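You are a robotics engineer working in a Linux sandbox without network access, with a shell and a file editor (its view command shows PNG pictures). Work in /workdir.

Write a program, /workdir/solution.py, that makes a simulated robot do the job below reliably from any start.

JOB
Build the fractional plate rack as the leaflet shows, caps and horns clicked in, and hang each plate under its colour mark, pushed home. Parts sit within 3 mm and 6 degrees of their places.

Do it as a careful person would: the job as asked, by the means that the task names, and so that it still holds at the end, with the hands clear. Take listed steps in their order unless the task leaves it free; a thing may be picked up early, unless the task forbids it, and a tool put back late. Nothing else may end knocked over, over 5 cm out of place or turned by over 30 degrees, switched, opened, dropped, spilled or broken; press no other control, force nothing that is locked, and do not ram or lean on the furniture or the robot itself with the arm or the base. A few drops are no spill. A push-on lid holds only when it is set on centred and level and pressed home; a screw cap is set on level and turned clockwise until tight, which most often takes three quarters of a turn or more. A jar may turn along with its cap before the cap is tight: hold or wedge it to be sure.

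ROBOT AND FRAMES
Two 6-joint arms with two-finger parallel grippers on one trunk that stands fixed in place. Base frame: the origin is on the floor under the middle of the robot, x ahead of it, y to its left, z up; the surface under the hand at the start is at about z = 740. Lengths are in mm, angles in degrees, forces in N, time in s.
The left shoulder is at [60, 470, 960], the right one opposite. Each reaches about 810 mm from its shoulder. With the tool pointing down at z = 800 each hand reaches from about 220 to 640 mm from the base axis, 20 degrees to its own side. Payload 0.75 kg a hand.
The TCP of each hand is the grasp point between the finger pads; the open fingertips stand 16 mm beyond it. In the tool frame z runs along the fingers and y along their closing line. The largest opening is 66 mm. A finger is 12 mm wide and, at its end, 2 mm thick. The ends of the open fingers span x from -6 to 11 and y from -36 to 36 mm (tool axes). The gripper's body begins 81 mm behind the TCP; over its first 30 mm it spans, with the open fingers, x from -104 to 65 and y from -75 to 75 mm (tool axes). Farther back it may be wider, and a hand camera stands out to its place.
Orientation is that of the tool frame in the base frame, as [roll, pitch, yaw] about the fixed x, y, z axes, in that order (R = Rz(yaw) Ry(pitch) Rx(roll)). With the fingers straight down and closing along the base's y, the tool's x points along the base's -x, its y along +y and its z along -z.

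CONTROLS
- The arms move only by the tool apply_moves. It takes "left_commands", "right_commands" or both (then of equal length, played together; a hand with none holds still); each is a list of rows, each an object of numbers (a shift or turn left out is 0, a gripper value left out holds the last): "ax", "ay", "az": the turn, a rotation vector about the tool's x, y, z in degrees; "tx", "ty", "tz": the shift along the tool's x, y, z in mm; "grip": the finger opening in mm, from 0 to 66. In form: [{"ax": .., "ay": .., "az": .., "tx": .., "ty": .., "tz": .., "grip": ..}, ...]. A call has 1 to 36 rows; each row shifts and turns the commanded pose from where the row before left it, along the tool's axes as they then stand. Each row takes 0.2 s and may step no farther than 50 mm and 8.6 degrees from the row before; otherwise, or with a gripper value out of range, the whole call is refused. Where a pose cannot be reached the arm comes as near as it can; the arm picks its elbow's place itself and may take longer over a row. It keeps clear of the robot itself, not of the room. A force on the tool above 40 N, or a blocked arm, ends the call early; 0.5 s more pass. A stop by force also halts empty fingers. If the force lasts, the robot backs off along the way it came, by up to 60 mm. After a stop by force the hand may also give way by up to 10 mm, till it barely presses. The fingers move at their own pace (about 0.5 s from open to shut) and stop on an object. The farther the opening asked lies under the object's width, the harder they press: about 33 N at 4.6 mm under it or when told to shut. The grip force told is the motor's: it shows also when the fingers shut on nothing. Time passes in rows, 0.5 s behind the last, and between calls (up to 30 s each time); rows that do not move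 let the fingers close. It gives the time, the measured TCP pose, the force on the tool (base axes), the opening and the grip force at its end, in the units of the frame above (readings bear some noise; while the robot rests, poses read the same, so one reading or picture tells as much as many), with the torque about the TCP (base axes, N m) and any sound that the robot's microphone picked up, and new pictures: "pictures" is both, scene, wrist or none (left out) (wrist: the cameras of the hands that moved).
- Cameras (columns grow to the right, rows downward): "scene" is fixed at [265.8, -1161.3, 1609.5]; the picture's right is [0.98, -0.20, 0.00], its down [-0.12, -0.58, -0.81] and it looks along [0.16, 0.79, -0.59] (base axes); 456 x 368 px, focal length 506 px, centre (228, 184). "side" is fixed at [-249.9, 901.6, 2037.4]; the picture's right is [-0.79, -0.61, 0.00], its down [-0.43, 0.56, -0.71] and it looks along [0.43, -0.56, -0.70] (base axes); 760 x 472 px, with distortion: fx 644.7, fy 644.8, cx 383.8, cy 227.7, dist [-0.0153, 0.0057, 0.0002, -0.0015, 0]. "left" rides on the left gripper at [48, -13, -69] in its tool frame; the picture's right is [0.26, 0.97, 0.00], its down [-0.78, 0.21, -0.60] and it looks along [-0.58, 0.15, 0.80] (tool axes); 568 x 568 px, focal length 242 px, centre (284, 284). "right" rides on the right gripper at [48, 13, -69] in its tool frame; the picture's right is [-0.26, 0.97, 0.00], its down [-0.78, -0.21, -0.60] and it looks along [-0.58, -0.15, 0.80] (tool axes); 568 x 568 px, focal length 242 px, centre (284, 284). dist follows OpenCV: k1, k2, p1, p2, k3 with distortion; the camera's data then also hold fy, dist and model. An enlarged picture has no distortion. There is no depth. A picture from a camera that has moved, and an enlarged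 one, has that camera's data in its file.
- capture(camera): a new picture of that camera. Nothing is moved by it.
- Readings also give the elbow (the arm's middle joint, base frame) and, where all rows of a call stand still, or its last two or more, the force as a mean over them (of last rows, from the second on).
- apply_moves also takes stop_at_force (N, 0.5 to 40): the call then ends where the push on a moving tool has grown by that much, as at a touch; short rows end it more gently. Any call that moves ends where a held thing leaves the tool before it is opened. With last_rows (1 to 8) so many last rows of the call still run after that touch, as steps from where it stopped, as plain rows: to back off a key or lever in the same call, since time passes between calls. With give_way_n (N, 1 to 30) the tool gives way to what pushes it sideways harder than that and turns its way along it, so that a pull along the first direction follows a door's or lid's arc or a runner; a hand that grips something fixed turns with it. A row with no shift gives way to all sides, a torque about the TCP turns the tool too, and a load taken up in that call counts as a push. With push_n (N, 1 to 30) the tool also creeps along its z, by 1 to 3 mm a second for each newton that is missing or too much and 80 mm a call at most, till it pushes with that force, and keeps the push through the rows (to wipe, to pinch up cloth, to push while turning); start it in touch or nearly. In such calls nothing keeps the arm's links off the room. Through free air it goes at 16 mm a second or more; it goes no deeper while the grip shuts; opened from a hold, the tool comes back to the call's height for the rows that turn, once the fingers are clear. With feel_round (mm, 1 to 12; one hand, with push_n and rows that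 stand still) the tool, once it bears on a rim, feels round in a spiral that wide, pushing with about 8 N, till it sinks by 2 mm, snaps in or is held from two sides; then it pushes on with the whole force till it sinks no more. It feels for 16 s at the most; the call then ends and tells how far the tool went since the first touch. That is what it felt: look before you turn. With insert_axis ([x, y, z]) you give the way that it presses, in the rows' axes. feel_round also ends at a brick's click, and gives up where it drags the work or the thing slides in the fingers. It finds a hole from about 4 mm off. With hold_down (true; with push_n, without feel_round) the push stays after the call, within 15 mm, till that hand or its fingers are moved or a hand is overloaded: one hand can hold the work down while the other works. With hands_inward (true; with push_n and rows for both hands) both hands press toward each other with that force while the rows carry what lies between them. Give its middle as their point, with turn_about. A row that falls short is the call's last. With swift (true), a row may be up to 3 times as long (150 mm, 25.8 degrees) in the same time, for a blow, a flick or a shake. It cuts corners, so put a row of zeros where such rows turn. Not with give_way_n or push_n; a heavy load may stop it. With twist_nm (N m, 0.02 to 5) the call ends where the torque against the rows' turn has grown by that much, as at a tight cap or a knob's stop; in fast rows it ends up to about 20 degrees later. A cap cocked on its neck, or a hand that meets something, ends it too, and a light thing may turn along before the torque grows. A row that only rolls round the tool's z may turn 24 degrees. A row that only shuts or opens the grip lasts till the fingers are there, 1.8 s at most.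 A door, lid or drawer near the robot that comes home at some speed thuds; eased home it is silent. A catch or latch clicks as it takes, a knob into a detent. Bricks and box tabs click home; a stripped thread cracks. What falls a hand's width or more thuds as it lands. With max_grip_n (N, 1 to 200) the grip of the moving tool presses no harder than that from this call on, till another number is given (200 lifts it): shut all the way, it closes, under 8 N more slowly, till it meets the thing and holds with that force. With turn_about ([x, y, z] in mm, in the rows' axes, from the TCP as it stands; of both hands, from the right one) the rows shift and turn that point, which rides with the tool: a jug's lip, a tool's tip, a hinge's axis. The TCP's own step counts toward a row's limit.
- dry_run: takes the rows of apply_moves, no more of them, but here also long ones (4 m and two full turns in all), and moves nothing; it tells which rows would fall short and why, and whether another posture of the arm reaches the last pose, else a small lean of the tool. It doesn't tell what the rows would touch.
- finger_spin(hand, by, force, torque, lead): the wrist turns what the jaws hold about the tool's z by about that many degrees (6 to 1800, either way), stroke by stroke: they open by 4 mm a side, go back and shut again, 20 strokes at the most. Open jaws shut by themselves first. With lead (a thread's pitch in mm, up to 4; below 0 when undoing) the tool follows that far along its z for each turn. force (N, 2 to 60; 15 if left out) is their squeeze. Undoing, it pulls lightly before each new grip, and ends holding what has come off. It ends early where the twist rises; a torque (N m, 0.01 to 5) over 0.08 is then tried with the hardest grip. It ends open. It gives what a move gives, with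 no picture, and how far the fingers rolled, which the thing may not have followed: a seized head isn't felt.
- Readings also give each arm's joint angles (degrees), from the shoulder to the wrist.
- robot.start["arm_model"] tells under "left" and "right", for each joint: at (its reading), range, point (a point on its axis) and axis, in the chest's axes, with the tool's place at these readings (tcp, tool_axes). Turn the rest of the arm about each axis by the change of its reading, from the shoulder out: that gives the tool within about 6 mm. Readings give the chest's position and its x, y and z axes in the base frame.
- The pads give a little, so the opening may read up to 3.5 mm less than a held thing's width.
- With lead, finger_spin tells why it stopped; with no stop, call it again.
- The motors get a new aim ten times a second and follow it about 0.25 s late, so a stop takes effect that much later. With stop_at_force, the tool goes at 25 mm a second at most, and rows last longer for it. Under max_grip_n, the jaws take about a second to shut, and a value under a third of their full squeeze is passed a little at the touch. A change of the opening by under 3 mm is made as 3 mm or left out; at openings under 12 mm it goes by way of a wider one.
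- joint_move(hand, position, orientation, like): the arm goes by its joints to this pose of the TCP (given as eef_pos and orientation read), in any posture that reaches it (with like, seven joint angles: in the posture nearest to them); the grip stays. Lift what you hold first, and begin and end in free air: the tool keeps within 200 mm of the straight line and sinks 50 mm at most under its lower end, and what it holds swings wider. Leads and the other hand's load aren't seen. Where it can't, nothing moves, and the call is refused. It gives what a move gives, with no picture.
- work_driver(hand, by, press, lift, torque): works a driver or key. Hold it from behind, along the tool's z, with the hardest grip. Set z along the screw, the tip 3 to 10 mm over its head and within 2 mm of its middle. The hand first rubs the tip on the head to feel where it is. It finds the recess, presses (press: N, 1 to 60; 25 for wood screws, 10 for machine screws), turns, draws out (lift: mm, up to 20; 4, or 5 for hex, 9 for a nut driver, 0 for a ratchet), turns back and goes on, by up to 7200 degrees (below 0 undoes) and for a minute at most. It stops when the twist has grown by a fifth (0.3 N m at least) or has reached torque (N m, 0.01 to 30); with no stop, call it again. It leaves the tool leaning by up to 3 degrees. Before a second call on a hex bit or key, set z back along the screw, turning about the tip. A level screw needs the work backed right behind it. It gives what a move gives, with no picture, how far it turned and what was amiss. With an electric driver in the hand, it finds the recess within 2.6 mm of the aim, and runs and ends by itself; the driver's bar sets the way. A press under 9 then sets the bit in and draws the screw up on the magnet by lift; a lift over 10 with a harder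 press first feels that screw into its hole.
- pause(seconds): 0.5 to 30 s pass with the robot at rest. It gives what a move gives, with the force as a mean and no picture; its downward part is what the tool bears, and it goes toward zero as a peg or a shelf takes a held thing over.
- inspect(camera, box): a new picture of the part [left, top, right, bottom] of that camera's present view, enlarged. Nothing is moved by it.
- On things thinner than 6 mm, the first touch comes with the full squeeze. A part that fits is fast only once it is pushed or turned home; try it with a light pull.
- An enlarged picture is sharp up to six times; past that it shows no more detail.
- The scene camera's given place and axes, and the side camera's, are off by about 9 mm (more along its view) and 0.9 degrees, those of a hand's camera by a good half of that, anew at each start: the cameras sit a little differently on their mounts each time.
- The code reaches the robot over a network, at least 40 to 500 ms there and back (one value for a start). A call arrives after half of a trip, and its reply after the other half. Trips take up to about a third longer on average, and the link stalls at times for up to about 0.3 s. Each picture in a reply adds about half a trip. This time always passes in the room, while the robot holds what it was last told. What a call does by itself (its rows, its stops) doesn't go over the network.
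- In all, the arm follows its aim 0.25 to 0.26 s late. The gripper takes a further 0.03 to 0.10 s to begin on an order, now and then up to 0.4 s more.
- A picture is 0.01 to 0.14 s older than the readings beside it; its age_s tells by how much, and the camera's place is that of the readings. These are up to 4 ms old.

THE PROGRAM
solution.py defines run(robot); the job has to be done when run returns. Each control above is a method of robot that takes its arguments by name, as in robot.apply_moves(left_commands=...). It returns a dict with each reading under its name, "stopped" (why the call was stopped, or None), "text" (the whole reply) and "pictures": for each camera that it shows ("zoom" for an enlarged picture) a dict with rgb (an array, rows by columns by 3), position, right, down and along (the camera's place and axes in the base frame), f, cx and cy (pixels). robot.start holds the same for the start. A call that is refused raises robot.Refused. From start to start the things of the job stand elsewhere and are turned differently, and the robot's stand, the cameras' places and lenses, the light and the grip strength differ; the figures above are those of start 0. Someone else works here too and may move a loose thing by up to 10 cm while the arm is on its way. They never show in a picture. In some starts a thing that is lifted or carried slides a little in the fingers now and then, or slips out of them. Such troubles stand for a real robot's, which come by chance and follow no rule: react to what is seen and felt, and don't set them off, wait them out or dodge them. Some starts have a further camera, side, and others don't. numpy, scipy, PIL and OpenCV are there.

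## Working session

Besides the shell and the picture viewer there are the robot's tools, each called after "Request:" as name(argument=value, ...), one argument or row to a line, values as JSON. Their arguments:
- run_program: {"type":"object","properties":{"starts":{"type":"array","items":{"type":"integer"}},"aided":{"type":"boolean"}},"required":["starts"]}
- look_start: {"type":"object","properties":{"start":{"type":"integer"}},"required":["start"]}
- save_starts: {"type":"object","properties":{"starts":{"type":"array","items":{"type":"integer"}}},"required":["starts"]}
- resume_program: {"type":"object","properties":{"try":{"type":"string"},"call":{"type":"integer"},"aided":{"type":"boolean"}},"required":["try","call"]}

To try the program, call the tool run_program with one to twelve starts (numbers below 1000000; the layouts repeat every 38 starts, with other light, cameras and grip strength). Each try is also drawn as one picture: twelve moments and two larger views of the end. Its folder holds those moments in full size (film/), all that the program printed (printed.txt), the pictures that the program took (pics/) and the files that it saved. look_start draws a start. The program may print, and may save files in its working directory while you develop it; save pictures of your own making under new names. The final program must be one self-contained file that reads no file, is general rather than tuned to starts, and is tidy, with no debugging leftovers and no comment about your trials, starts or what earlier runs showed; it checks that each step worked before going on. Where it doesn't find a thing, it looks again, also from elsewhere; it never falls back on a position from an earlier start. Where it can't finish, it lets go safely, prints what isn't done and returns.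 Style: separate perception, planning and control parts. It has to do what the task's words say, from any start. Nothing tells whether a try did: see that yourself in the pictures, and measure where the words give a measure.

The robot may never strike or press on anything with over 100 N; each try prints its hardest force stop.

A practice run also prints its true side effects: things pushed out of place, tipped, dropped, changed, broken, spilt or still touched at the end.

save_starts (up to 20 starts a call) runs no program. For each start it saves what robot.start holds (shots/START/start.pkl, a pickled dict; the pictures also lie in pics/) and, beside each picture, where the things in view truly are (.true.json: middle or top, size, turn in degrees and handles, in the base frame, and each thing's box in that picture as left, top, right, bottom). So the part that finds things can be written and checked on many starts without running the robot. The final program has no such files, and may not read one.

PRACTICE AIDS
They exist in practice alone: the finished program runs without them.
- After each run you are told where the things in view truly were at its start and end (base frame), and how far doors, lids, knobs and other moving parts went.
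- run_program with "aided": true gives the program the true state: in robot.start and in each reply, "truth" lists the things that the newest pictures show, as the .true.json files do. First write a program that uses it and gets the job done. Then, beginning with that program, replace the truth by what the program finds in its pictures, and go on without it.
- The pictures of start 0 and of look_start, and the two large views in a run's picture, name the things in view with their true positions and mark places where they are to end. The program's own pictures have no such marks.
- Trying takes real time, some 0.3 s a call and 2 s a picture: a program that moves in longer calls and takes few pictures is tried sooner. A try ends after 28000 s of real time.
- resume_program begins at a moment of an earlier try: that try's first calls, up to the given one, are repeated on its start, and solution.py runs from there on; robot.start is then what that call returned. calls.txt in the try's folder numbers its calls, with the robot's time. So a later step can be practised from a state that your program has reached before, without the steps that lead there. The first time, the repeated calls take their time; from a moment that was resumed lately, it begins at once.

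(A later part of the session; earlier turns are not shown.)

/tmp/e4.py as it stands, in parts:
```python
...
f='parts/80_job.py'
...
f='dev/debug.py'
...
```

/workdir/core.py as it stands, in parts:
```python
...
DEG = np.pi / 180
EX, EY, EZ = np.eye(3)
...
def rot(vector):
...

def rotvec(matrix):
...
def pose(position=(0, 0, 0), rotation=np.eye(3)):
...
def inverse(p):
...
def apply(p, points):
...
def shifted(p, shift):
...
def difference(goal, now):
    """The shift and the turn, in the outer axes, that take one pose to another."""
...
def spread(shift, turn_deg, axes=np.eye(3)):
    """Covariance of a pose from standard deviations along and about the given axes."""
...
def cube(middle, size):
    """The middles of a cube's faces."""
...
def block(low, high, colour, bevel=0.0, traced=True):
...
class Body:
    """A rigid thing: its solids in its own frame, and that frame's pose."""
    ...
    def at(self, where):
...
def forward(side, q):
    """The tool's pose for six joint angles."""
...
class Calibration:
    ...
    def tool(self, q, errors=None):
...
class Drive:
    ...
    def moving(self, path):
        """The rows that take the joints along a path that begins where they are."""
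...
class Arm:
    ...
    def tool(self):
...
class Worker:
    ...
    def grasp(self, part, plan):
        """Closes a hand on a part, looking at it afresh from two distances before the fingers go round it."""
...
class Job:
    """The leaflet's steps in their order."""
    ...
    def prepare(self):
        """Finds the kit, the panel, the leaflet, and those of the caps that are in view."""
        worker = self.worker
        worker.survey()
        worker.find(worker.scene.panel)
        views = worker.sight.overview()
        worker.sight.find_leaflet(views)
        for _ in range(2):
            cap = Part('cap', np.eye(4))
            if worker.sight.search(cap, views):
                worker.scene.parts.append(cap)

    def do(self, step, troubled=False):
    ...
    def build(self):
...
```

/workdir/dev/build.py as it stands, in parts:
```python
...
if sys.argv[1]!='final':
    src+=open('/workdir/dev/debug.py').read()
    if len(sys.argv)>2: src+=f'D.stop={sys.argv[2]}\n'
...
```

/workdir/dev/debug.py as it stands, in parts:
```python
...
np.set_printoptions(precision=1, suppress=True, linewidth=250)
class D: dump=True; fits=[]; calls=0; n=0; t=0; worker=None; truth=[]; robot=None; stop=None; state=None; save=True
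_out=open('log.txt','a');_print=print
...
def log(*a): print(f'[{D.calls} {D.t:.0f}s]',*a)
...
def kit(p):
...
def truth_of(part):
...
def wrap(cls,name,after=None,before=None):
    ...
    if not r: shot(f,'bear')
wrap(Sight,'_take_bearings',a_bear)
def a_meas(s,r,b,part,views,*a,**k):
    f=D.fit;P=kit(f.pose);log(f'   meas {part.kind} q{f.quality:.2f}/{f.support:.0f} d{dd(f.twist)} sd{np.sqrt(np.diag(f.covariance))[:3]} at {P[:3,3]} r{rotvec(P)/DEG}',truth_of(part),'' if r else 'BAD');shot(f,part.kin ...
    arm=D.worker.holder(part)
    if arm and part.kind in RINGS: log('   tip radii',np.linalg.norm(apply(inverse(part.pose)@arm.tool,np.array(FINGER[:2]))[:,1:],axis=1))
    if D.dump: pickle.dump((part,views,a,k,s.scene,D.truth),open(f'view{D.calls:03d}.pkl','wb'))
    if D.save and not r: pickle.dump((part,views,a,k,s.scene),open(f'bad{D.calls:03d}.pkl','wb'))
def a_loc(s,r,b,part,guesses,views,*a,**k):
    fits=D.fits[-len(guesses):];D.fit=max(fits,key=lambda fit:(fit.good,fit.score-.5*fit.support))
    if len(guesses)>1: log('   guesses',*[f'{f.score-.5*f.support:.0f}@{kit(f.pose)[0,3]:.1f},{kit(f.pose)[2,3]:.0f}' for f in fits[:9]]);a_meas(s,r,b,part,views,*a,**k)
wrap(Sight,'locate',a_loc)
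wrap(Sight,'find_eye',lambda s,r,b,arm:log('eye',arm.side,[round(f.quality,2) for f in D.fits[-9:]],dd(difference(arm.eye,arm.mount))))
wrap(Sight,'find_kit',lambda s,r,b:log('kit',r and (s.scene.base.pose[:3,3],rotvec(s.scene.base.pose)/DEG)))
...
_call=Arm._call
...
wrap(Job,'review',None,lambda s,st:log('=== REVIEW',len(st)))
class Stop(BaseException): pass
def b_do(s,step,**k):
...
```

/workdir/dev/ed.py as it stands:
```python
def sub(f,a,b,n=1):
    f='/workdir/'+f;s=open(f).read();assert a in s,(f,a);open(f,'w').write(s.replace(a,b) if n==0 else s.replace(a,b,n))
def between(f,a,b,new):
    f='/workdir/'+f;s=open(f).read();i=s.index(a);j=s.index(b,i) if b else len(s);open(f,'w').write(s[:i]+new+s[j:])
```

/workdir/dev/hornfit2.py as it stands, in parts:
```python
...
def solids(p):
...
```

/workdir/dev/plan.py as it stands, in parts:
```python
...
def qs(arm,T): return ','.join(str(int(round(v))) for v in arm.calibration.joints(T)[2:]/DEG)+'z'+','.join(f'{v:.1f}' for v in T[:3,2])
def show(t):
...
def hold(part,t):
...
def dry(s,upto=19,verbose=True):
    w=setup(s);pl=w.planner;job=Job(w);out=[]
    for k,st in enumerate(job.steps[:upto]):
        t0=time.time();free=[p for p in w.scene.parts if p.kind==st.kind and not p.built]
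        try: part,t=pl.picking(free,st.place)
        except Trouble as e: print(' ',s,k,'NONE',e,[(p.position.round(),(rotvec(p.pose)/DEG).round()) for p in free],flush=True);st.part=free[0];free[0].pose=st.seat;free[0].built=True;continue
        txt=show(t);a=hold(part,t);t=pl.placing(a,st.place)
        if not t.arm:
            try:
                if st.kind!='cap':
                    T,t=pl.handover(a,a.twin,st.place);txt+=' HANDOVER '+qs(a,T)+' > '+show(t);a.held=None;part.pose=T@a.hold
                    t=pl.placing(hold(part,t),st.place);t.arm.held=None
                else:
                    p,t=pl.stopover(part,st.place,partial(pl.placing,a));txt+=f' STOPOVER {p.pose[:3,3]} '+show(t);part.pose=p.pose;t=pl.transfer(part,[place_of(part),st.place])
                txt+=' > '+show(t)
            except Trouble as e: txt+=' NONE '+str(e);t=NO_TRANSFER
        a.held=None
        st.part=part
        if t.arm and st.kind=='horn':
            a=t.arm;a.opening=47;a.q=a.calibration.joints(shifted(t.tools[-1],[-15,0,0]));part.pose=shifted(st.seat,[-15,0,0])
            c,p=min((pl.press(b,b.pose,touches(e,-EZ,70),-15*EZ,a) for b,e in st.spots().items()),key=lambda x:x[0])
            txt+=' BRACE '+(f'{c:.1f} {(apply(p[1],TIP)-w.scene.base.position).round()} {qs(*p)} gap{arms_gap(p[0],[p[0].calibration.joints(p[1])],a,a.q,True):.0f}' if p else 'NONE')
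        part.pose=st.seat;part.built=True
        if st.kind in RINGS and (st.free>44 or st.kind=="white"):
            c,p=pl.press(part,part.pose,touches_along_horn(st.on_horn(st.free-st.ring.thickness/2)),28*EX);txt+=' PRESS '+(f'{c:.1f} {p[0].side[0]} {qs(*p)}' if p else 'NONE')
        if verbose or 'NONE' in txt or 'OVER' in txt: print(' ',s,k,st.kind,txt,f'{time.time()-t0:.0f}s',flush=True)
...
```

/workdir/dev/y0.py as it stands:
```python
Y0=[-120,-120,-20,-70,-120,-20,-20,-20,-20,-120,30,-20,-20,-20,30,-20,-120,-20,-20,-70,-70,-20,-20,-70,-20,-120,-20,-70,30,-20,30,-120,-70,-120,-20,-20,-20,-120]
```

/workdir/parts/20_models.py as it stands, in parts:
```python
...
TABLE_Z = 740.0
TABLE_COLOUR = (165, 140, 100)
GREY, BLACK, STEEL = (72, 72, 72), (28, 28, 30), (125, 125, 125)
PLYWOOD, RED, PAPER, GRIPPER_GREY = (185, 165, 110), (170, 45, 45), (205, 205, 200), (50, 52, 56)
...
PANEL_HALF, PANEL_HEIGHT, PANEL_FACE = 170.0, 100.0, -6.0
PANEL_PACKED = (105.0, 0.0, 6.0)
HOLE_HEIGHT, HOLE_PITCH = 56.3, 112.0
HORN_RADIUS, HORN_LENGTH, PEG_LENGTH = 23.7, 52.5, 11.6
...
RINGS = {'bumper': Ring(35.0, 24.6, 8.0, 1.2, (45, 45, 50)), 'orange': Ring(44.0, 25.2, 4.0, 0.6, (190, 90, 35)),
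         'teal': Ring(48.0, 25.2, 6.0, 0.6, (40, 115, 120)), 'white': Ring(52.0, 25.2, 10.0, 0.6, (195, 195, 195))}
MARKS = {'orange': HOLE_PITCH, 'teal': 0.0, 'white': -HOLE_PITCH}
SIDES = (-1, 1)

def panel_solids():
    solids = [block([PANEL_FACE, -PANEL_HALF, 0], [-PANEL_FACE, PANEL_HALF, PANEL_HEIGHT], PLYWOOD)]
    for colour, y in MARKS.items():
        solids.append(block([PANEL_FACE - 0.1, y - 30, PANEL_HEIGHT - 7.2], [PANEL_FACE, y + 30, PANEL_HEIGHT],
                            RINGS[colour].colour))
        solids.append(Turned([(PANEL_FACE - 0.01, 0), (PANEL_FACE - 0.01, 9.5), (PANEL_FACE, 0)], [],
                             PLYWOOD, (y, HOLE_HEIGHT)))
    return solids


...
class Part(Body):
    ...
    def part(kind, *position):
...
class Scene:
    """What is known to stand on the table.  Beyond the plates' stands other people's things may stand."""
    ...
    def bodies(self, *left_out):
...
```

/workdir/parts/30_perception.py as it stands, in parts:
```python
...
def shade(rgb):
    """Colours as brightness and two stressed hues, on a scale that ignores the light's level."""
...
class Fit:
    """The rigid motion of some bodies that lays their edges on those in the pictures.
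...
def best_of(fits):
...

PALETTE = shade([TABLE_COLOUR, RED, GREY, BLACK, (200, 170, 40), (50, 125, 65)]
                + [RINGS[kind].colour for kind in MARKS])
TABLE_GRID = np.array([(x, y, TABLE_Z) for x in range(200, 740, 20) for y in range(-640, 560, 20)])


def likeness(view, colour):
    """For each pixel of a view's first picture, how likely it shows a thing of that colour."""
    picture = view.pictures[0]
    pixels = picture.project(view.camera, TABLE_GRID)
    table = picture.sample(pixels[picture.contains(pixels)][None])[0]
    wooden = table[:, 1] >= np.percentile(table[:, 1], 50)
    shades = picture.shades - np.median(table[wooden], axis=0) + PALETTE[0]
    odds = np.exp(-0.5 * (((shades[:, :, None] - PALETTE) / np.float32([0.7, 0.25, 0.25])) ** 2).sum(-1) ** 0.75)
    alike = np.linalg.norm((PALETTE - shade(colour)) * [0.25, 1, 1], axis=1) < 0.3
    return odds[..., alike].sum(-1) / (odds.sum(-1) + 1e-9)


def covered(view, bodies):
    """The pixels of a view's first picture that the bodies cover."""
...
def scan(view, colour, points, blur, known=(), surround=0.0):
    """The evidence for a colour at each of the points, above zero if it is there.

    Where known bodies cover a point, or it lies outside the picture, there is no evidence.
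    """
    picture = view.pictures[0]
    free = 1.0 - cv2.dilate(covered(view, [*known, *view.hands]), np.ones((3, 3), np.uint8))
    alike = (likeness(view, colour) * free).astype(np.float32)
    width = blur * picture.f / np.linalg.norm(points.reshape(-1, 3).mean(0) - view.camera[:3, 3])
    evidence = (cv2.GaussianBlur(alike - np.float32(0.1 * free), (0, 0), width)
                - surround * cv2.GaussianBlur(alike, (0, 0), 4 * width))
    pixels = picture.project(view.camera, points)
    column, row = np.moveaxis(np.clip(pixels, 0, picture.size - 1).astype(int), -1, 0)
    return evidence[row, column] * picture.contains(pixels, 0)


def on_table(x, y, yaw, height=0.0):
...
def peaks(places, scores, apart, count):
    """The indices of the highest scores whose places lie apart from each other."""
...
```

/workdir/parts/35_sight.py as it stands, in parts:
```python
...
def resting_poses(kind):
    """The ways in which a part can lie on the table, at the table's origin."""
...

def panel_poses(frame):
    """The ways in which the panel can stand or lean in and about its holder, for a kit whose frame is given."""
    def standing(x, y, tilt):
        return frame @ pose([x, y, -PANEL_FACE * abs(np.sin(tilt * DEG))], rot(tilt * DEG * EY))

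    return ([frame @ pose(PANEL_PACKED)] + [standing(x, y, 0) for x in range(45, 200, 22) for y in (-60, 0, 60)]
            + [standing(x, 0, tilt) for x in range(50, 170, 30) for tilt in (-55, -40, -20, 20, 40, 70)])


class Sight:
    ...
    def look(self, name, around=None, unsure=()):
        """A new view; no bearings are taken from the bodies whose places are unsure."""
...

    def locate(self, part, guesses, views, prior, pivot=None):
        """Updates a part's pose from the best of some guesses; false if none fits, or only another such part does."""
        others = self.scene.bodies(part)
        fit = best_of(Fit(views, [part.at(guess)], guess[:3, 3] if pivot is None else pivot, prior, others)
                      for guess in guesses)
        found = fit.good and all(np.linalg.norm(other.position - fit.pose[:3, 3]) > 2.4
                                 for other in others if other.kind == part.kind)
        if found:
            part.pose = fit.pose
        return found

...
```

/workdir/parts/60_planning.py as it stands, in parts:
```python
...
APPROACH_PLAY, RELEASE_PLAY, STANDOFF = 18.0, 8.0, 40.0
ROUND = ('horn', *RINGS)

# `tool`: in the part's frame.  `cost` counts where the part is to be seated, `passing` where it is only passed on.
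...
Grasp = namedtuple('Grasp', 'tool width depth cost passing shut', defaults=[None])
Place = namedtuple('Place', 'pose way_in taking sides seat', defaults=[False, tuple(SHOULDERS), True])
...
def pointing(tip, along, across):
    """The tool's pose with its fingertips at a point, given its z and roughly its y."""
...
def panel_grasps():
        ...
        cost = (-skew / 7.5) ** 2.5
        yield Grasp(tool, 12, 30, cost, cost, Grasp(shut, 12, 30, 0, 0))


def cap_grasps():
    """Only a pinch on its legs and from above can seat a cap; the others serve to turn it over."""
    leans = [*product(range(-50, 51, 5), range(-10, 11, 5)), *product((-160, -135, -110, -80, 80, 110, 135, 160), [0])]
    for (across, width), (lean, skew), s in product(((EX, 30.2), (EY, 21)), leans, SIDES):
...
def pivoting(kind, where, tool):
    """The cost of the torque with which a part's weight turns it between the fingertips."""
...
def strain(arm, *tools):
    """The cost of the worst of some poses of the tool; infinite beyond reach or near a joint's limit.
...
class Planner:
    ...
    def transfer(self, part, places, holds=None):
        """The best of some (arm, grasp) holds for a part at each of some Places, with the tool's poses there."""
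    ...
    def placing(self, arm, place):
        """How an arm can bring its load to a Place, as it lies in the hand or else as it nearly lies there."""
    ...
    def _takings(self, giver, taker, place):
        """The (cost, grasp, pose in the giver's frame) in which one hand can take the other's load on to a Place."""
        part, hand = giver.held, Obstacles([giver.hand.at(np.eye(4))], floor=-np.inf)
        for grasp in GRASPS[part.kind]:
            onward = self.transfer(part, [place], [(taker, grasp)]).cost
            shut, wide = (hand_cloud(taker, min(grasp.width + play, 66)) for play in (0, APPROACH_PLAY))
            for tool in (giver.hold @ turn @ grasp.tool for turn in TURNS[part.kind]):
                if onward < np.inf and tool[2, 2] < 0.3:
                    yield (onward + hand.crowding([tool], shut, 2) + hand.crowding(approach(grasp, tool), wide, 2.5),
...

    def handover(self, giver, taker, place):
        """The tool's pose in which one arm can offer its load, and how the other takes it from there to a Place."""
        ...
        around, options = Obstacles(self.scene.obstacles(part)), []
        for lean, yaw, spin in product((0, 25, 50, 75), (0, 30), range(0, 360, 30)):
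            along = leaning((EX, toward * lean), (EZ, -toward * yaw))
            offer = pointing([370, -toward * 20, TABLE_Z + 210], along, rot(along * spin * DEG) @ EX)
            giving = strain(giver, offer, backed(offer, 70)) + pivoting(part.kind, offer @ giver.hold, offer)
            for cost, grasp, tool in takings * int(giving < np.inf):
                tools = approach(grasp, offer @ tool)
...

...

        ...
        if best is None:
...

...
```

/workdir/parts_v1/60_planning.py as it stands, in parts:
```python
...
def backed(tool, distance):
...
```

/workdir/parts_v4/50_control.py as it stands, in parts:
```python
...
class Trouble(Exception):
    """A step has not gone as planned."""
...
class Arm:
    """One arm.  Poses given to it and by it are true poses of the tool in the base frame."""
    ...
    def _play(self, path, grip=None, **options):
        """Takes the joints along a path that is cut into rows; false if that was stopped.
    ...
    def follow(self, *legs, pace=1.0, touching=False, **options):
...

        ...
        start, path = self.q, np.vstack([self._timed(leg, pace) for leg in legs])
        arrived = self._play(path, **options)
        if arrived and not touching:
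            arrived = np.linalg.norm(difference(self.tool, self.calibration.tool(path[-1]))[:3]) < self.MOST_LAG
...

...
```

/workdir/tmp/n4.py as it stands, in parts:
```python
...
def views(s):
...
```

```bash
cd /workdir && cat > tmp/e.py <<'EOF'
from ed import *
sub('parts/50_control.py','''        arrived = self._play(path, **options)
''','''        arrived = self._play(path, **options) or 'stop_at_force' in options
''')
sub('parts/60_planning.py','''ROUND = ('horn', *RINGS)
''','')
sub('parts/20_models.py','''MARKS = {''','''ROUND = ('horn', *RINGS)
MARKS = {''')
sub('parts/35_sight.py','''def panel_poses(frame):''','''def tumbled_poses(kind):
    """Poses of a round part about its middle, so many that any other is near one of them."""
    return [pose(rotation=rot(yaw * EZ) @ rot(tilt * DEG * EY)) for tilt in range(-90 if kind == 'horn' else 0, 91, 30)
            for yaw in np.linspace(0, 2 * np.pi, int(11 * np.cos(tilt * DEG)) + 1, endpoint=False)]


def panel_poses(frame):''')
between('parts/35_sight.py','    def locate(self, part',None,'''    def _match(self, part, guesses, views, prior, pivot=None):
        """The best fit of a part from some guesses; one that has slid onto another such part is no good."""
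        others = self.scene.bodies(part)
        fits = [Fit(views, [part.at(guess)], guess[:3, 3] if pivot is None else pivot, prior, others)
                for guess in guesses]
        for fit, other in product(fits, others):
            fit.good &= other.kind != part.kind or np.linalg.norm(other.position - fit.pose[:3, 3]) > 2.4
        return best_of(fits)

    def locate(self, part, guesses, views, prior, pivot=None):
        """Updates a part's pose from the best of some guesses; false if none fits."""
        fit = self._match(part, guesses, views, prior, pivot)
        if fit.good:
            part.pose = fit.pose
        return fit.good

    def overview(self):
        return {name: self.look(name) for name in self.lenses}

    def _sightings(self, part, views):
        """Fits of a part where its colour shows most: as it may rest on the table, and then any way round."""
        solid = part.solids[0]
        heights = (8, 30, 55) if part.kind in ROUND else (10,)
        places = np.array([*product(range(170, 780, 4), range(-720, 600, 4), heights)], np.float32) + TABLE_Z * EZ
        places = places[apply(inverse(self.scene.frame), places)[:, 1] < Scene.LEFT_END]
        evidence = np.array([scan(view, solid.colour, places, 0.4 * solid.radius, self.scene.bodies(part), surround=2.0)
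                             for view in views.values()])
        for k in peaks(places, evidence.sum(0), 1.5 * solid.radius, 5):
            names = [list(views)[index] for index in np.argsort(-evidence[:, k])[:2]]
            close = [self.look(name, cube(places[k], 2 * solid.radius + 75)) for name in names]
            guesses = [on_table(*places[k, :2], 0) @ rest for rest in resting_poses(part.kind)]
            yield self._match(part, guesses, close, spread([8, 8, 1], [1, 1, 15]))
            if part.kind in ROUND:
                guesses = [shifted(turned, places[k]) for turned in tumbled_poses(part.kind)]
                yield self._match(part, guesses, close, spread(12, 15))

    def search(self, part, views):
        """Looks all over the table for a part, till it is plainly seen; false if it is not even dimly seen."""
        if part.kind == 'panel':
            guesses, prior = panel_poses(self.scene.frame), spread([8, 20, 1], [0.5, 5, 4])
            return self.locate(part, guesses, list(views.values()), prior)
        fits = []
        for fit in self._sightings(part, views):
            fits.append(fit)
            if fit.good and fit.quality > 0.7:
                break
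        fit = best_of(fits)
        if fit.good:
            part.pose = fit.pose
        return fit.good
''')
sub('parts/30_perception.py','''    """The evidence for a colour at each of the points, above zero if it is there.

    Where known bodies cover a point, or it lies outside the picture, there is no evidence.
    """
    picture = view.pictures[0]
    free = 1.0 - cv2.dilate(covered(view, [*known, *view.hands]), np.ones((3, 3), np.uint8))
    alike = (likeness(view, colour) * free).astype(np.float32)
''','''    """The evidence for a colour at each of the points, above zero if it is there.

    Known bodies may hide it, so they never count against it; those that look like it do not count for it.
    """
    picture, known = view.pictures[0], [*known, *view.hands]
    similar = [Body(body.kind, [s for s in body.solids if looks_like(s.colour, colour)], body.pose) for body in known]
    free, telling = (1.0 - cv2.dilate(covered(view, bodies), np.ones((3, 3), np.uint8)) for bodies in (known, similar))
    alike = (likeness(view, colour) * telling).astype(np.float32)
''')
sub('parts/30_perception.py','''    alike = np.linalg.norm((PALETTE - shade(colour)) * [0.25, 1, 1], axis=1) < 0.3
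    return odds[..., alike].sum(-1)''','''    return odds[..., looks_like(PALETTE, colour)].sum(-1)''')
sub('parts/30_perception.py','''PALETTE = shade([TABLE_COLOUR, RED, GREY, BLACK, (200, 170, 40), (50, 125, 65)]
                + [RINGS[kind].colour for kind in MARKS])
''','''PALETTE = [TABLE_COLOUR, RED, GREY, BLACK, (200, 170, 40), (50, 125, 65), *(RINGS[kind].colour for kind in MARKS)]
''')
sub('parts/30_perception.py','''+ PALETTE[0]
    odds = np.exp(-0.5 * (((shades[:, :, None] - PALETTE) / np.float32([0.7, 0.25, 0.25])) ** 2).sum(-1) ** 0.75)
''','''+ shade(TABLE_COLOUR)
    apart = (shades[:, :, None] - shade(PALETTE)) / np.float32([0.7, 0.25, 0.25])
    odds = np.exp(-0.5 * (apart ** 2).sum(-1) ** 0.75)
''')
sub('parts/30_perception.py','''def likeness(view''','''def looks_like(colours, colour):
    return np.linalg.norm((shade(colours) - shade(colour)) * [0.25, 1, 1], axis=-1) < 0.3


def likeness(view''')
# dev
sub('dev/debug.py','''wrap(Sight,'locate',a_loc)''','''wrap(Sight,'_match',a_loc)''')
between('dev/debug.py','def a_loc(','wrap(Sight,','''def a_loc(s,r,b,part,guesses,views,*a,**k):
    fits=D.fits[-len(guesses):];D.fit=r
    if 1<len(guesses)<10: log('   guesses',*[f'{f.score-.5*f.support:.0f}@{kit(f.pose)[0,3]:.1f},{kit(f.pose)[2,3]:.0f}' for f in fits[:9]])
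    a_meas(s,r.good,b,part,views,*a,**k)
''')
sub('dev/debug.py','''r{rotvec(P)/DEG}',truth_of(part),''','''{"ax" if part.kind in ROUND else "r"}{P[:3,0].round(2).tolist() if part.kind in ROUND else rotvec(P)/DEG}',truth_of(part.at(f.pose)),''')
sub('dev/debug.py','''class Stop(BaseException)''','''_play=Arm._play
def play(s,path,grip=None,**k):
    if s.held and D.drop is not None and not s.twin.held and grip is None and np.linalg.norm(difference(forward(s.side,path[-1]),forward(s.side,s.q))[:3])>35:
        if D.drop>0: D.drop-=1
        else:
            D.drop=None;rows=s.drive.moving(np.vstack([s.q,path]));n=min(len(rows),36);at=int(D.rng.integers(max(n//2-1,1),n)) if n<10 else int(D.rng.integers(2,8))
            rows=rows[:at+1]+[{},{},{'grip':0},{},{}];rows[at]['grip']=min(s.opening+5,66);log('### DROP',s.held.kind,'row',at,'of',n)
            s._call(rows);raise Trouble('not dropped')
    return _play(s,path,grip,**k)
Arm._play=play;D.drop=None;D.rng=None
_do=Job.do
def do(s,step,*a,**k):
    if D.rng is None: D.rng=np.random.default_rng(int(abs(s.worker.arms['left'].q.sum())*1e6))
    D.drop=int(D.rng.random()<.25) if D.rng.random()<D.sabotage.get(step.kind,0) and not step.part else None
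    try: _do(s,step,*a,**k)
    except Trouble as e:
        if not D.sabotage or step.kind not in RINGS or any(a.held for a in s.worker.arms.values()): raise
        log('### GAVE UP',e)
        if step.part: s.worker.scene.parts.remove(step.part)
Job.do=do
class Stop(BaseException)''')
sub('dev/debug.py','class D: dump=True;','class D: sabotage={}; dump=True;')
EOF
./py tmp/e.py; cat dev/build.py
```

```text
"""build.py final | dev [stop_step] [run:start:step:stop ...]"""
import sys,glob,base64,zlib,pickle
src=''.join(open(f).read() for f in sorted(glob.glob('/workdir/parts/[0-9]*.py')))
open('/workdir/core.py','w').write(src)
if sys.argv[1]!='final':
    src+=open('/workdir/dev/debug.py').read()
    if len(sys.argv)>2: src+=f'D.stop={sys.argv[2]}\n'
    states=[]
    for spec in sys.argv[3:]:
        run,start,step,stop=map(int,spec.split(':'));d=f'/workdir/runs/{run:03d}_start{start}'
        raw=open(f'{d}/state{step:02d}.pkl','rb').read()
        sys.path.insert(0,'/workdir');import core;core.Spy=type('Spy',(),{})
        call=pickle.loads(raw)[0];t=[float(l.split()[1]) for l in open(d+'/calls.txt') if l.split()[0]==str(call)][0]
        print(d[9:],'resume at call',call,t);states.append((t,base64.b64encode(zlib.compress(raw)),stop))
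    src+=f'D.states={states!r}\n'
open('/workdir/solution.py','w').write(src)
```

```bash
cd /workdir && cat > tmp/e.py <<'EOF'
from ed import *
between('parts/30_perception.py','    Known bodies may hide it','    width = blur','''    Where known bodies cover a point, or it lies outside the picture, there is no evidence.
    """
    picture = view.pictures[0]
    free = 1.0 - cv2.dilate(covered(view, [*known, *view.hands]), np.ones((3, 3), np.uint8))
    alike = (likeness(view, colour) * free).astype(np.float32)
''')
sub('parts/35_sight.py','''        evidence = np.array([scan(view, solid.colour, places, 0.4 * solid.radius, self.scene.bodies(part), surround=2.0)
                             for view in views.values()])
''','''        backdrop = [body for body in self.scene.fixtures if not looks_like(body.solids[0].colour, solid.colour)]
        known = self.scene.bodies(part, *backdrop)
        evidence = np.array([scan(view, solid.colour, places, 0.4 * solid.radius, known, surround=2.0)
                             for view in views.values()])
''')
sub('parts/20_models.py','''def panel_solids():
    solids = [block([PANEL_FACE, -PANEL_HALF, 0], [-PANEL_FACE, PANEL_HALF, PANEL_HEIGHT], PLYWOOD)]
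''','''class Board(Hull):
    """The panel's board, with its holes."""

    def depth(self, points):
        holes = [np.hypot(points[..., 1] - y, points[..., 2] - HOLE_HEIGHT) - HOLE_RADIUS for y in MARKS.values()]
        return np.min([super().depth(points), *holes], axis=0)


def panel_solids():
    solids = [Board([*product((PANEL_FACE, -PANEL_FACE), (-PANEL_HALF, PANEL_HALF), (0, PANEL_HEIGHT))], PLYWOOD)]
''')
sub('parts/20_models.py','(PANEL_FACE - 0.01, 9.5)','(PANEL_FACE - 0.01, HOLE_RADIUS)')
sub('parts/20_models.py','HOLE_HEIGHT, HOLE_PITCH = 56.3, 112.0','HOLE_HEIGHT, HOLE_PITCH, HOLE_RADIUS = 56.3, 112.0, 9.5')
sub('parts/60_planning.py','''Grasp(shut, 12, 30, 0, 0))
''','''Grasp(shut, 12, 30, 0, 0))
    width = PANEL_HALF - HOLE_PITCH - HOLE_RADIUS + 2
    for face, end, lean, s in product(SIDES, SIDES, range(-20, 21, 10), SIDES):
        tip = [face * 0.5, end * (PANEL_HALF - width / 2), HOLE_HEIGHT]
        yield Grasp(pointing(tip, rot(lean * DEG * EY) @ (face * EX), s * EY), width, 12, np.inf, 10 + (lean / 15) ** 2)
''')
sub('parts/60_planning.py','''        for lean, yaw, spin in product((0, 25, 50, 75), (0, 30), range(0, 360, 30)):
''','''        for lean, yaw, spin in product((0, 25, 50, 75), (0, 30) if part.kind in ROUND else (60, 90), range(0, 360, 30)):
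''')
sub('parts/60_planning.py','''            offer = pointing([370, -toward * 20, TABLE_Z + 210], along, rot(along * spin * DEG) @ EX)
            giving = strain(giver, offer, backed(offer, 70)) + pivoting(part.kind, offer @ giver.hold, offer)
''','''            offer = pointing(np.zeros(3), along, rot(along * spin * DEG) @ np.cross(along, EY + 1e-3 * EX))
            offer = shifted(offer, [370, 0, TABLE_Z + 210] - apply(offer @ giver.hold, part.solids[0].centre))
            giving = strain(giver, offer, backed(offer, 70)) + pivoting(part.kind, offer @ giver.hold, offer)
''')
sub('parts/35_sight.py','for tilt in (-55, -40, -20, 20, 40, 70)])','for tilt in (-55, -40, -20, 20, 40, 55, 70, 90)])')
EOF
./py tmp/e.py; git diff --stat 2>/dev/null; grep -n "offer = " -B3 -A4 parts/60_planning.py
```

```text
334-        around, options = Obstacles(self.scene.obstacles(part)), []
335-        for lean, yaw, spin in product((0, 25, 50, 75), (0, 30) if part.kind in ROUND else (60, 90), range(0, 360, 30)):
336-            along = leaning((EX, toward * lean), (EZ, -toward * yaw))
337:            offer = pointing(np.zeros(3), along, rot(along * spin * DEG) @ np.cross(along, EY + 1e-3 * EX))
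338:            offer = shifted(offer, [370, 0, TABLE_Z + 210] - apply(offer @ giver.hold, part.solids[0].centre))
339-            giving = strain(giver, offer, backed(offer, 70)) + pivoting(part.kind, offer @ giver.hold, offer)
340-            for cost, grasp, tool in takings * int(giving < np.inf):
341-                tools = approach(grasp, offer @ tool)
342-                cost += giving + strain(taker, *tools[::2]) + pivoting(part.kind, offer @ giver.hold, tools[0])
```

```bash
cd /workdir && ./py dev/build.py dev 19 >/dev/null && UPTO=1 ./py dev/plan.py 4 && ./py dev/reach.py 8 4 && ./py dev/plan.py 10 0 | grep -E "start|OVER|NONE" | cut -c1-250
```

```text
start 4 -120
  4 0 panel 14.4 r w50 52,-16,42,31z0.5,0.0,-0.9 NONE the panel cannot be passed to the other hand 1s
4 panel [622. -86. 746.] [-2. 70.  3.] 14.4r50 14.1r50 14.5r50 14.4r50 14.7r50 14.4r50 14.5r50 14.7r50 0.3s
4 cap [ 644. -446.  751.] [  -0.   -0. -161.] 4.3r30 3.9r30 7.4r30 3.2r30 7.2r30 5.8r30 4.9r30 4.2r30 0.4s
start 10 30
  10 1 cap 0.0 r w30 117,0,37,-9z0.0,0.0,-1.0 80,0,55,-34z0.0,0.0,-1.0 STOPOVER [340. -60. 751.] 0.0 r w30 80,0,55,-34z0.0,0.0,-1.0 > 0.5 l w30 66,-15,45,40z0.0,-0.3,-0.9 85,-22,57,76z0.0,-0.3,-0.9 13s
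  10 4 horn 0.0 r w47 66,11,63,2z0.0,0.2,-1.0 HANDOVER 107,108,51,46z0.0,1.0,-0.3 > 3.1 l w47 94,-35,33,43z0.2,-0.7,-0.7 > 1.4 l w47 108,92,52,51z0.9,0.1,-0.5 BRACE 6.0 [ -3.  78. 115.] 59,72,30,41z0.2,0.9,-0.5 gap48 5s
  10 5 horn 0.3 r w47 59,33,61,0z0.0,0.5,-0.9 HANDOVER 95,59,40,64z0.0,0.8,-0.6 > 2.7 l w47 97,-57,39,-25z0.0,-0.8,-0.6 > 1.5 l w47 73,73,65,-97z0.9,0.2,-0.5 BRACE 3.0 [  3. -13. 115.] 60,47,50,-32z0.0,0.7,-0.7 gap28 5s
start 0 -120
  0 17 white 0.1 l w10 85,0,63,64z0.0,0.0,-1.0 HANDOVER 111,-104,54,13z0.0,-1.0,-0.3 > 3.7 r w10 91,-70,61,33z0.9,0.1,-0.5 > 0.0 r w10 91,0,62,-58z0.0,0.0,-1.0 PRESS 0.8 r 115,-53,28,-5z0.6,0.0,-0.8 1s
  0 18 white 0.4 l w10 67,-20,61,69z0.0,-0.3,-0.9 HANDOVER 93,-54,45,49z0.0,-0.8,-0.6 > 4.3 r w10 60,58,84,109z-0.5,0.7,-0.5 > 1.2 r w10 109,54,51,67z-0.0,0.6,-0.8 PRESS 0.8 r 117,-54,28,-3z0.6,0.0,-0.8 1s
```

```bash
cd /workdir && cat > tmp/e.py <<'EOF'
from ed import *
sub('parts/60_planning.py','''        """The (cost, grasp, pose in the giver's frame) in which one hand can take the other's load on to a Place."""
''','''        """The (cost, grasp, pose in the giver's frame) in which one hand can take the other's load on to a Place.

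        The panel may also be taken just to be handed back.
        """
''')
sub('parts/60_planning.py','''            onward = self.transfer(part, [place], [(taker, grasp)]).cost
''','''            handed_back = part.kind == 'panel' and grasp.cost == np.inf
            onward = 10 + grasp.passing if handed_back else self.transfer(part, [place], [(taker, grasp)]).cost
''')
sub('parts/60_planning.py','if onward < np.inf and tool[2, 2] < 0.3:','if onward < np.inf and (tool[2, 2] < 0.3 or np.linalg.norm(tool[:3, 3]) > 200):')
sub('dev/plan.py','''                    T,t=pl.handover(a,a.twin,st.place);txt+=' HANDOVER '+qs(a,T)+' > '+show(t);a.held=None;part.pose=T@a.hold
                    t=pl.placing(hold(part,t),st.place);t.arm.held=None
''','''                  for _ in range(2):
                    T,t=pl.handover(a,a.twin,st.place);txt+=' HANDOVER '+qs(a,T)+f' {T[:3,3].round()} > '+show(t);a.held=None;part.pose=T@a.hold
                    a=hold(part,t);t=pl.placing(a,st.place)
                    if t.arm: break
''')
EOF
./py tmp/e.py;./py dev/build.py dev 19 >/dev/null && UPTO=1 ./py dev/plan.py 4
```

```text
start 4 -120
  4 0 panel 14.4 r w50 52,-16,42,31z0.5,0.0,-0.9 HANDOVER 80,0,79,46z0.0,0.0,-1.0 [ 380. -145.  964.] > 20.2 l w50 72,-7,89,-42z-0.2,0.0,-1.0 HANDOVER 86,8,52,-15z0.4,-0.2,-0.9 [449. 121. 971.] > 0.9 r w12 62,67,86,-26z-0.5,0.7,-0.4 > 0.1 r w12 74,20,57,-66z-0.0,0.3,-0.9 4s
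```

```bash
cd /workdir && cat > tmp/e.py <<'EOF'
from ed import *
sub('dev/build.py',"    states=[]\n","    import os;src+=f'D.sabotage={os.environ.get(\"SAB\",\"{}\")}\\n'\n    states=[]\n")
EOF
./py tmp/e.py; ./py dev/build.py dev 3
```

```text
(no output)
```

Request:
run_program(
  starts=[4,9,6,14],
  aided=true,
)

```text
start 4: the program ran to its end; ended at 211 s after 121 calls; force stops 0; side effects: none; picture: runs/034_start4/film.png
truly, at the start (base frame, mm): plywood back panel middle [669.0, -83.0, 763.0], turned -87.0 degrees; rubber bumper middle [415.0, -512.0, 779.0], turned -90.0 degrees; orange eighth-kilo plate middle [415.0, 143.0, 788.0], turned -90.0 degrees; orange eighth-kilo plate middle [487.0, 143.0, 788.0], turned -90.0 degrees; orange eighth-kilo plate middle [451.0, 263.0, 788.0], turned -90.0 degrees; orange eighth-kilo plate middle [523.0, 263.0, 788.0], turned -90.0 degrees; rubber bumper middle [451.0, -512.0, 779.0], turned -90.0 degrees; teal quarter-kilo plate middle [451.0, 142.0, 792.0], turned -90.0 degrees; teal quarter-kilo plate middle [559.0, 142.0, 792.0], turned -90.0 degrees; teal quarter-kilo plate middle [415.0, 262.0, 792.0], turned -90.0 degrees; teal quarter-kilo plate middle [559.0, 262.0, 792.0], turned -90.0 degrees; rubber bumper middle [487.0, -512.0, 779.0], turned -90.0 degrees; white half-kilo plate middle [523.0, 142.0, 796.0], turned -90.0 degrees; white half-kilo plate middle [487.0, 262.0, 796.0], turned -90.0 degrees; channel cap middle [644.0, -446.0, 747.0], turned -161.0 degrees; channel cap middle [399.0, -387.0, 747.0], turned -137.0 degrees
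truly, at the end (base frame, mm): plywood back panel middle [491.0, -120.0, 802.0], turned -90.0 degrees; rubber bumper middle [415.0, -512.0, 779.0], turned -90.0 degrees; orange eighth-kilo plate middle [415.0, 143.0, 788.0], turned -90.0 degrees; orange eighth-kilo plate middle [487.0, 143.0, 788.0], turned -90.0 degrees; orange eighth-kilo plate middle [451.0, 263.0, 788.0], turned -90.0 degrees; orange eighth-kilo plate middle [523.0, 263.0, 788.0], turned -90.0 degrees; rubber bumper middle [451.0, -512.0, 779.0], turned -90.0 degrees; teal quarter-kilo plate middle [451.0, 142.0, 792.0], turned -90.0 degrees; teal quarter-kilo plate middle [559.0, 142.0, 792.0], turned -90.0 degrees; teal quarter-kilo plate middle [415.0, 262.0, 792.0], turned -90.0 degrees; teal quarter-kilo plate middle [559.0, 262.0, 792.0], turned -90.0 degrees; rubber bumper middle [487.0, -512.0, 779.0], turned -90.0 degrees; white half-kilo plate middle [523.0, 142.0, 796.0], turned -90.0 degrees; white half-kilo plate middle [487.0, 262.0, 796.0], turned -90.0 degrees; channel cap middle [490.0, -287.0, 850.0], turned -90.0 degrees; channel cap middle [490.0, 47.0, 850.0], turned -90.0 degrees

start 9: the program ran to its end; ended at 161 s after 106 calls; force stops 0; side effects: none; picture: runs/034_start9/film.png
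truly, at the start (base frame, mm): plywood back panel middle [641.0, -118.0, 790.0], turned -87.0 degrees; rubber bumper middle [415.0, -512.0, 779.0], turned -90.0 degrees; orange eighth-kilo plate middle [415.0, 143.0, 788.0], turned -90.0 degrees; orange eighth-kilo plate middle [487.0, 143.0, 788.0], turned -90.0 degrees; orange eighth-kilo plate middle [451.0, 263.0, 788.0], turned -90.0 degrees; orange eighth-kilo plate middle [523.0, 263.0, 788.0], turned -90.0 degrees; rubber bumper middle [451.0, -512.0, 779.0], turned -90.0 degrees; teal quarter-kilo plate middle [451.0, 142.0, 792.0], turned -90.0 degrees; teal quarter-kilo plate middle [559.0, 142.0, 792.0], turned -90.0 degrees; teal quarter-kilo plate middle [415.0, 262.0, 792.0], turned -90.0 degrees; teal quarter-kilo plate middle [559.0, 262.0, 792.0], turned -90.0 degrees; rubber bumper middle [487.0, -512.0, 779.0], turned -90.0 degrees; white half-kilo plate middle [523.0, 142.0, 796.0], turned -90.0 degrees; white half-kilo plate middle [487.0, 262.0, 796.0], turned -90.0 degrees; channel cap middle [365.0, -600.0, 747.0], turned -35.0 degrees; channel cap middle [385.0, -383.0, 747.0], turned 179.0 degrees
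truly, at the end (base frame, mm): plywood back panel middle [489.0, -119.0, 802.0], turned -90.0 degrees; rubber bumper middle [415.0, -512.0, 779.0], turned -90.0 degrees; orange eighth-kilo plate middle [415.0, 143.0, 788.0], turned -90.0 degrees; orange eighth-kilo plate middle [487.0, 143.0, 788.0], turned -90.0 degrees; orange eighth-kilo plate middle [451.0, 263.0, 788.0], turned -90.0 degrees; orange eighth-kilo plate middle [523.0, 263.0, 788.0], turned -90.0 degrees; rubber bumper middle [451.0, -512.0, 779.0], turned -90.0 degrees; teal quarter-kilo plate middle [451.0, 142.0, 792.0], turned -90.0 degrees; teal quarter-kilo plate middle [559.0, 142.0, 792.0], turned -90.0 degrees; teal quarter-kilo plate middle [415.0, 262.0, 792.0], turned -90.0 degrees; teal quarter-kilo plate middle [559.0, 262.0, 792.0], turned -90.0 degrees; rubber bumper middle [487.0, -512.0, 779.0], turned -90.0 degrees; white half-kilo plate middle [523.0, 142.0, 796.0], turned -90.0 degrees; white half-kilo plate middle [487.0, 262.0, 796.0], turned -90.0 degrees; channel cap middle [490.0, 47.0, 850.0], turned -91.0 degrees; channel cap middle [490.0, -287.0, 850.0], turned -90.0 degrees

start 6: the program ran to its end; ended at 185 s after 114 calls; force stops 0; side effects: none; picture: runs/034_start6/film.png
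truly, at the start (base frame, mm): plywood back panel middle [595.0, -20.0, 796.0], turned -90.0 degrees; rubber bumper middle [415.0, -412.0, 779.0], turned -90.0 degrees; orange eighth-kilo plate middle [415.0, 243.0, 788.0], turned -90.0 degrees; orange eighth-kilo plate middle [487.0, 243.0, 788.0], turned -90.0 degrees; orange eighth-kilo plate middle [451.0, 363.0, 788.0], turned -90.0 degrees; orange eighth-kilo plate middle [523.0, 363.0, 788.0], turned -90.0 degrees; rubber bumper middle [451.0, -412.0, 779.0], turned -90.0 degrees; teal quarter-kilo plate middle [451.0, 242.0, 792.0], turned -90.0 degrees; teal quarter-kilo plate middle [559.0, 242.0, 792.0], turned -90.0 degrees; teal quarter-kilo plate middle [415.0, 362.0, 792.0], turned -90.0 degrees; teal quarter-kilo plate middle [559.0, 362.0, 792.0], turned -90.0 degrees; rubber bumper middle [487.0, -412.0, 779.0], turned -90.0 degrees; white half-kilo plate middle [523.0, 242.0, 796.0], turned -90.0 degrees; white half-kilo plate middle [487.0, 362.0, 796.0], turned -90.0 degrees; channel cap middle [686.0, -204.0, 747.0], turned -134.0 degrees; channel cap middle [535.0, -505.0, 747.0], turned 17.0 degrees
truly, at the end (base frame, mm): plywood back panel middle [489.0, -20.0, 802.0], turned -90.0 degrees; rubber bumper middle [415.0, -412.0, 779.0], turned -90.0 degrees; orange eighth-kilo plate middle [415.0, 243.0, 788.0], turned -90.0 degrees; orange eighth-kilo plate middle [487.0, 243.0, 788.0], turned -90.0 degrees; orange eighth-kilo plate middle [451.0, 363.0, 788.0], turned -90.0 degrees; orange eighth-kilo plate middle [523.0, 363.0, 788.0], turned -90.0 degrees; rubber bumper middle [451.0, -412.0, 779.0], turned -90.0 degrees; teal quarter-kilo plate middle [451.0, 242.0, 792.0],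 turned -90.0 degrees; teal quarter-kilo plate middle [559.0, 242.0, 792.0], turned -90.0 degrees; teal quarter-kilo plate middle [415.0, 362.0, 792.0], turned -90.0 degrees; teal quarter-kilo plate middle [559.0, 362.0, 792.0], turned -90.0 degrees; rubber bumper middle [487.0, -412.0, 779.0], turned -90.0 degrees; white half-kilo plate middle [523.0, 242.0, 796.0], turned -90.0 degrees; white half-kilo plate middle [487.0, 362.0, 796.0], turned -90.0 degrees; channel cap middle [490.0, -187.0, 850.0], turned -92.0 degrees; channel cap middle [490.0, 147.0, 850.0], turned 89.0 degrees

start 14: the program ran to its end; ended at 240 s after 119 calls; force stops 0; side effects: none; picture: runs/034_start14/film.png
truly, at the start (base frame, mm): plywood back panel middle [595.0, 30.0, 796.0], turned -90.0 degrees; rubber bumper middle [415.0, -362.0, 779.0], turned -90.0 degrees; orange eighth-kilo plate middle [415.0, 293.0, 788.0], turned -90.0 degrees; orange eighth-kilo plate middle [487.0, 293.0, 788.0], turned -90.0 degrees; orange eighth-kilo plate middle [451.0, 413.0, 788.0], turned -90.0 degrees; orange eighth-kilo plate middle [523.0, 413.0, 788.0], turned -90.0 degrees; rubber bumper middle [451.0, -362.0, 779.0], turned -90.0 degrees; teal quarter-kilo plate middle [451.0, 292.0, 792.0], turned -90.0 degrees; teal quarter-kilo plate middle [559.0, 292.0, 792.0], turned -90.0 degrees; teal quarter-kilo plate middle [415.0, 412.0, 792.0], turned -90.0 degrees; teal quarter-kilo plate middle [559.0, 412.0, 792.0], turned -90.0 degrees; rubber bumper middle [487.0, -362.0, 779.0], turned -90.0 degrees; white half-kilo plate middle [523.0, 292.0, 796.0], turned -90.0 degrees; white half-kilo plate middle [487.0, 412.0, 796.0], turned -90.0 degrees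; channel cap middle [656.0, -176.0, 747.0], turned 11.0 degrees; channel cap middle [706.0, -386.0, 747.0], turned 134.0 degrees
truly, at the end (base frame, mm): plywood back panel middle [490.0, 29.0, 802.0], turned -90.0 degrees; rubber bumper middle [415.0, -362.0, 779.0], turned -90.0 degrees; orange eighth-kilo plate middle [415.0, 293.0, 788.0], turned -90.0 degrees; orange eighth-kilo plate middle [487.0, 293.0, 788.0], turned -90.0 degrees; orange eighth-kilo plate middle [451.0, 413.0, 788.0], turned -90.0 degrees; orange eighth-kilo plate middle [523.0, 413.0, 788.0], turned -90.0 degrees; rubber bumper middle [451.0, -362.0, 779.0], turned -90.0 degrees; teal quarter-kilo plate middle [451.0, 292.0, 792.0], turned -90.0 degrees; teal quarter-kilo plate middle [559.0, 292.0, 792.0], turned -90.0 degrees; teal quarter-kilo plate middle [415.0, 412.0, 792.0], turned -90.0 degrees; teal quarter-kilo plate middle [559.0, 412.0, 792.0], turned -90.0 degrees; rubber bumper middle [487.0, -362.0, 779.0], turned -90.0 degrees; white half-kilo plate middle [523.0, 292.0, 796.0], turned -90.0 degrees; white half-kilo plate middle [487.0, 412.0, 796.0], turned -90.0 degrees; channel cap middle [490.0, 197.0, 850.0], turned 90.0 degrees; channel cap middle [490.0, -137.0, 850.0], turned -90.0 degrees
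```

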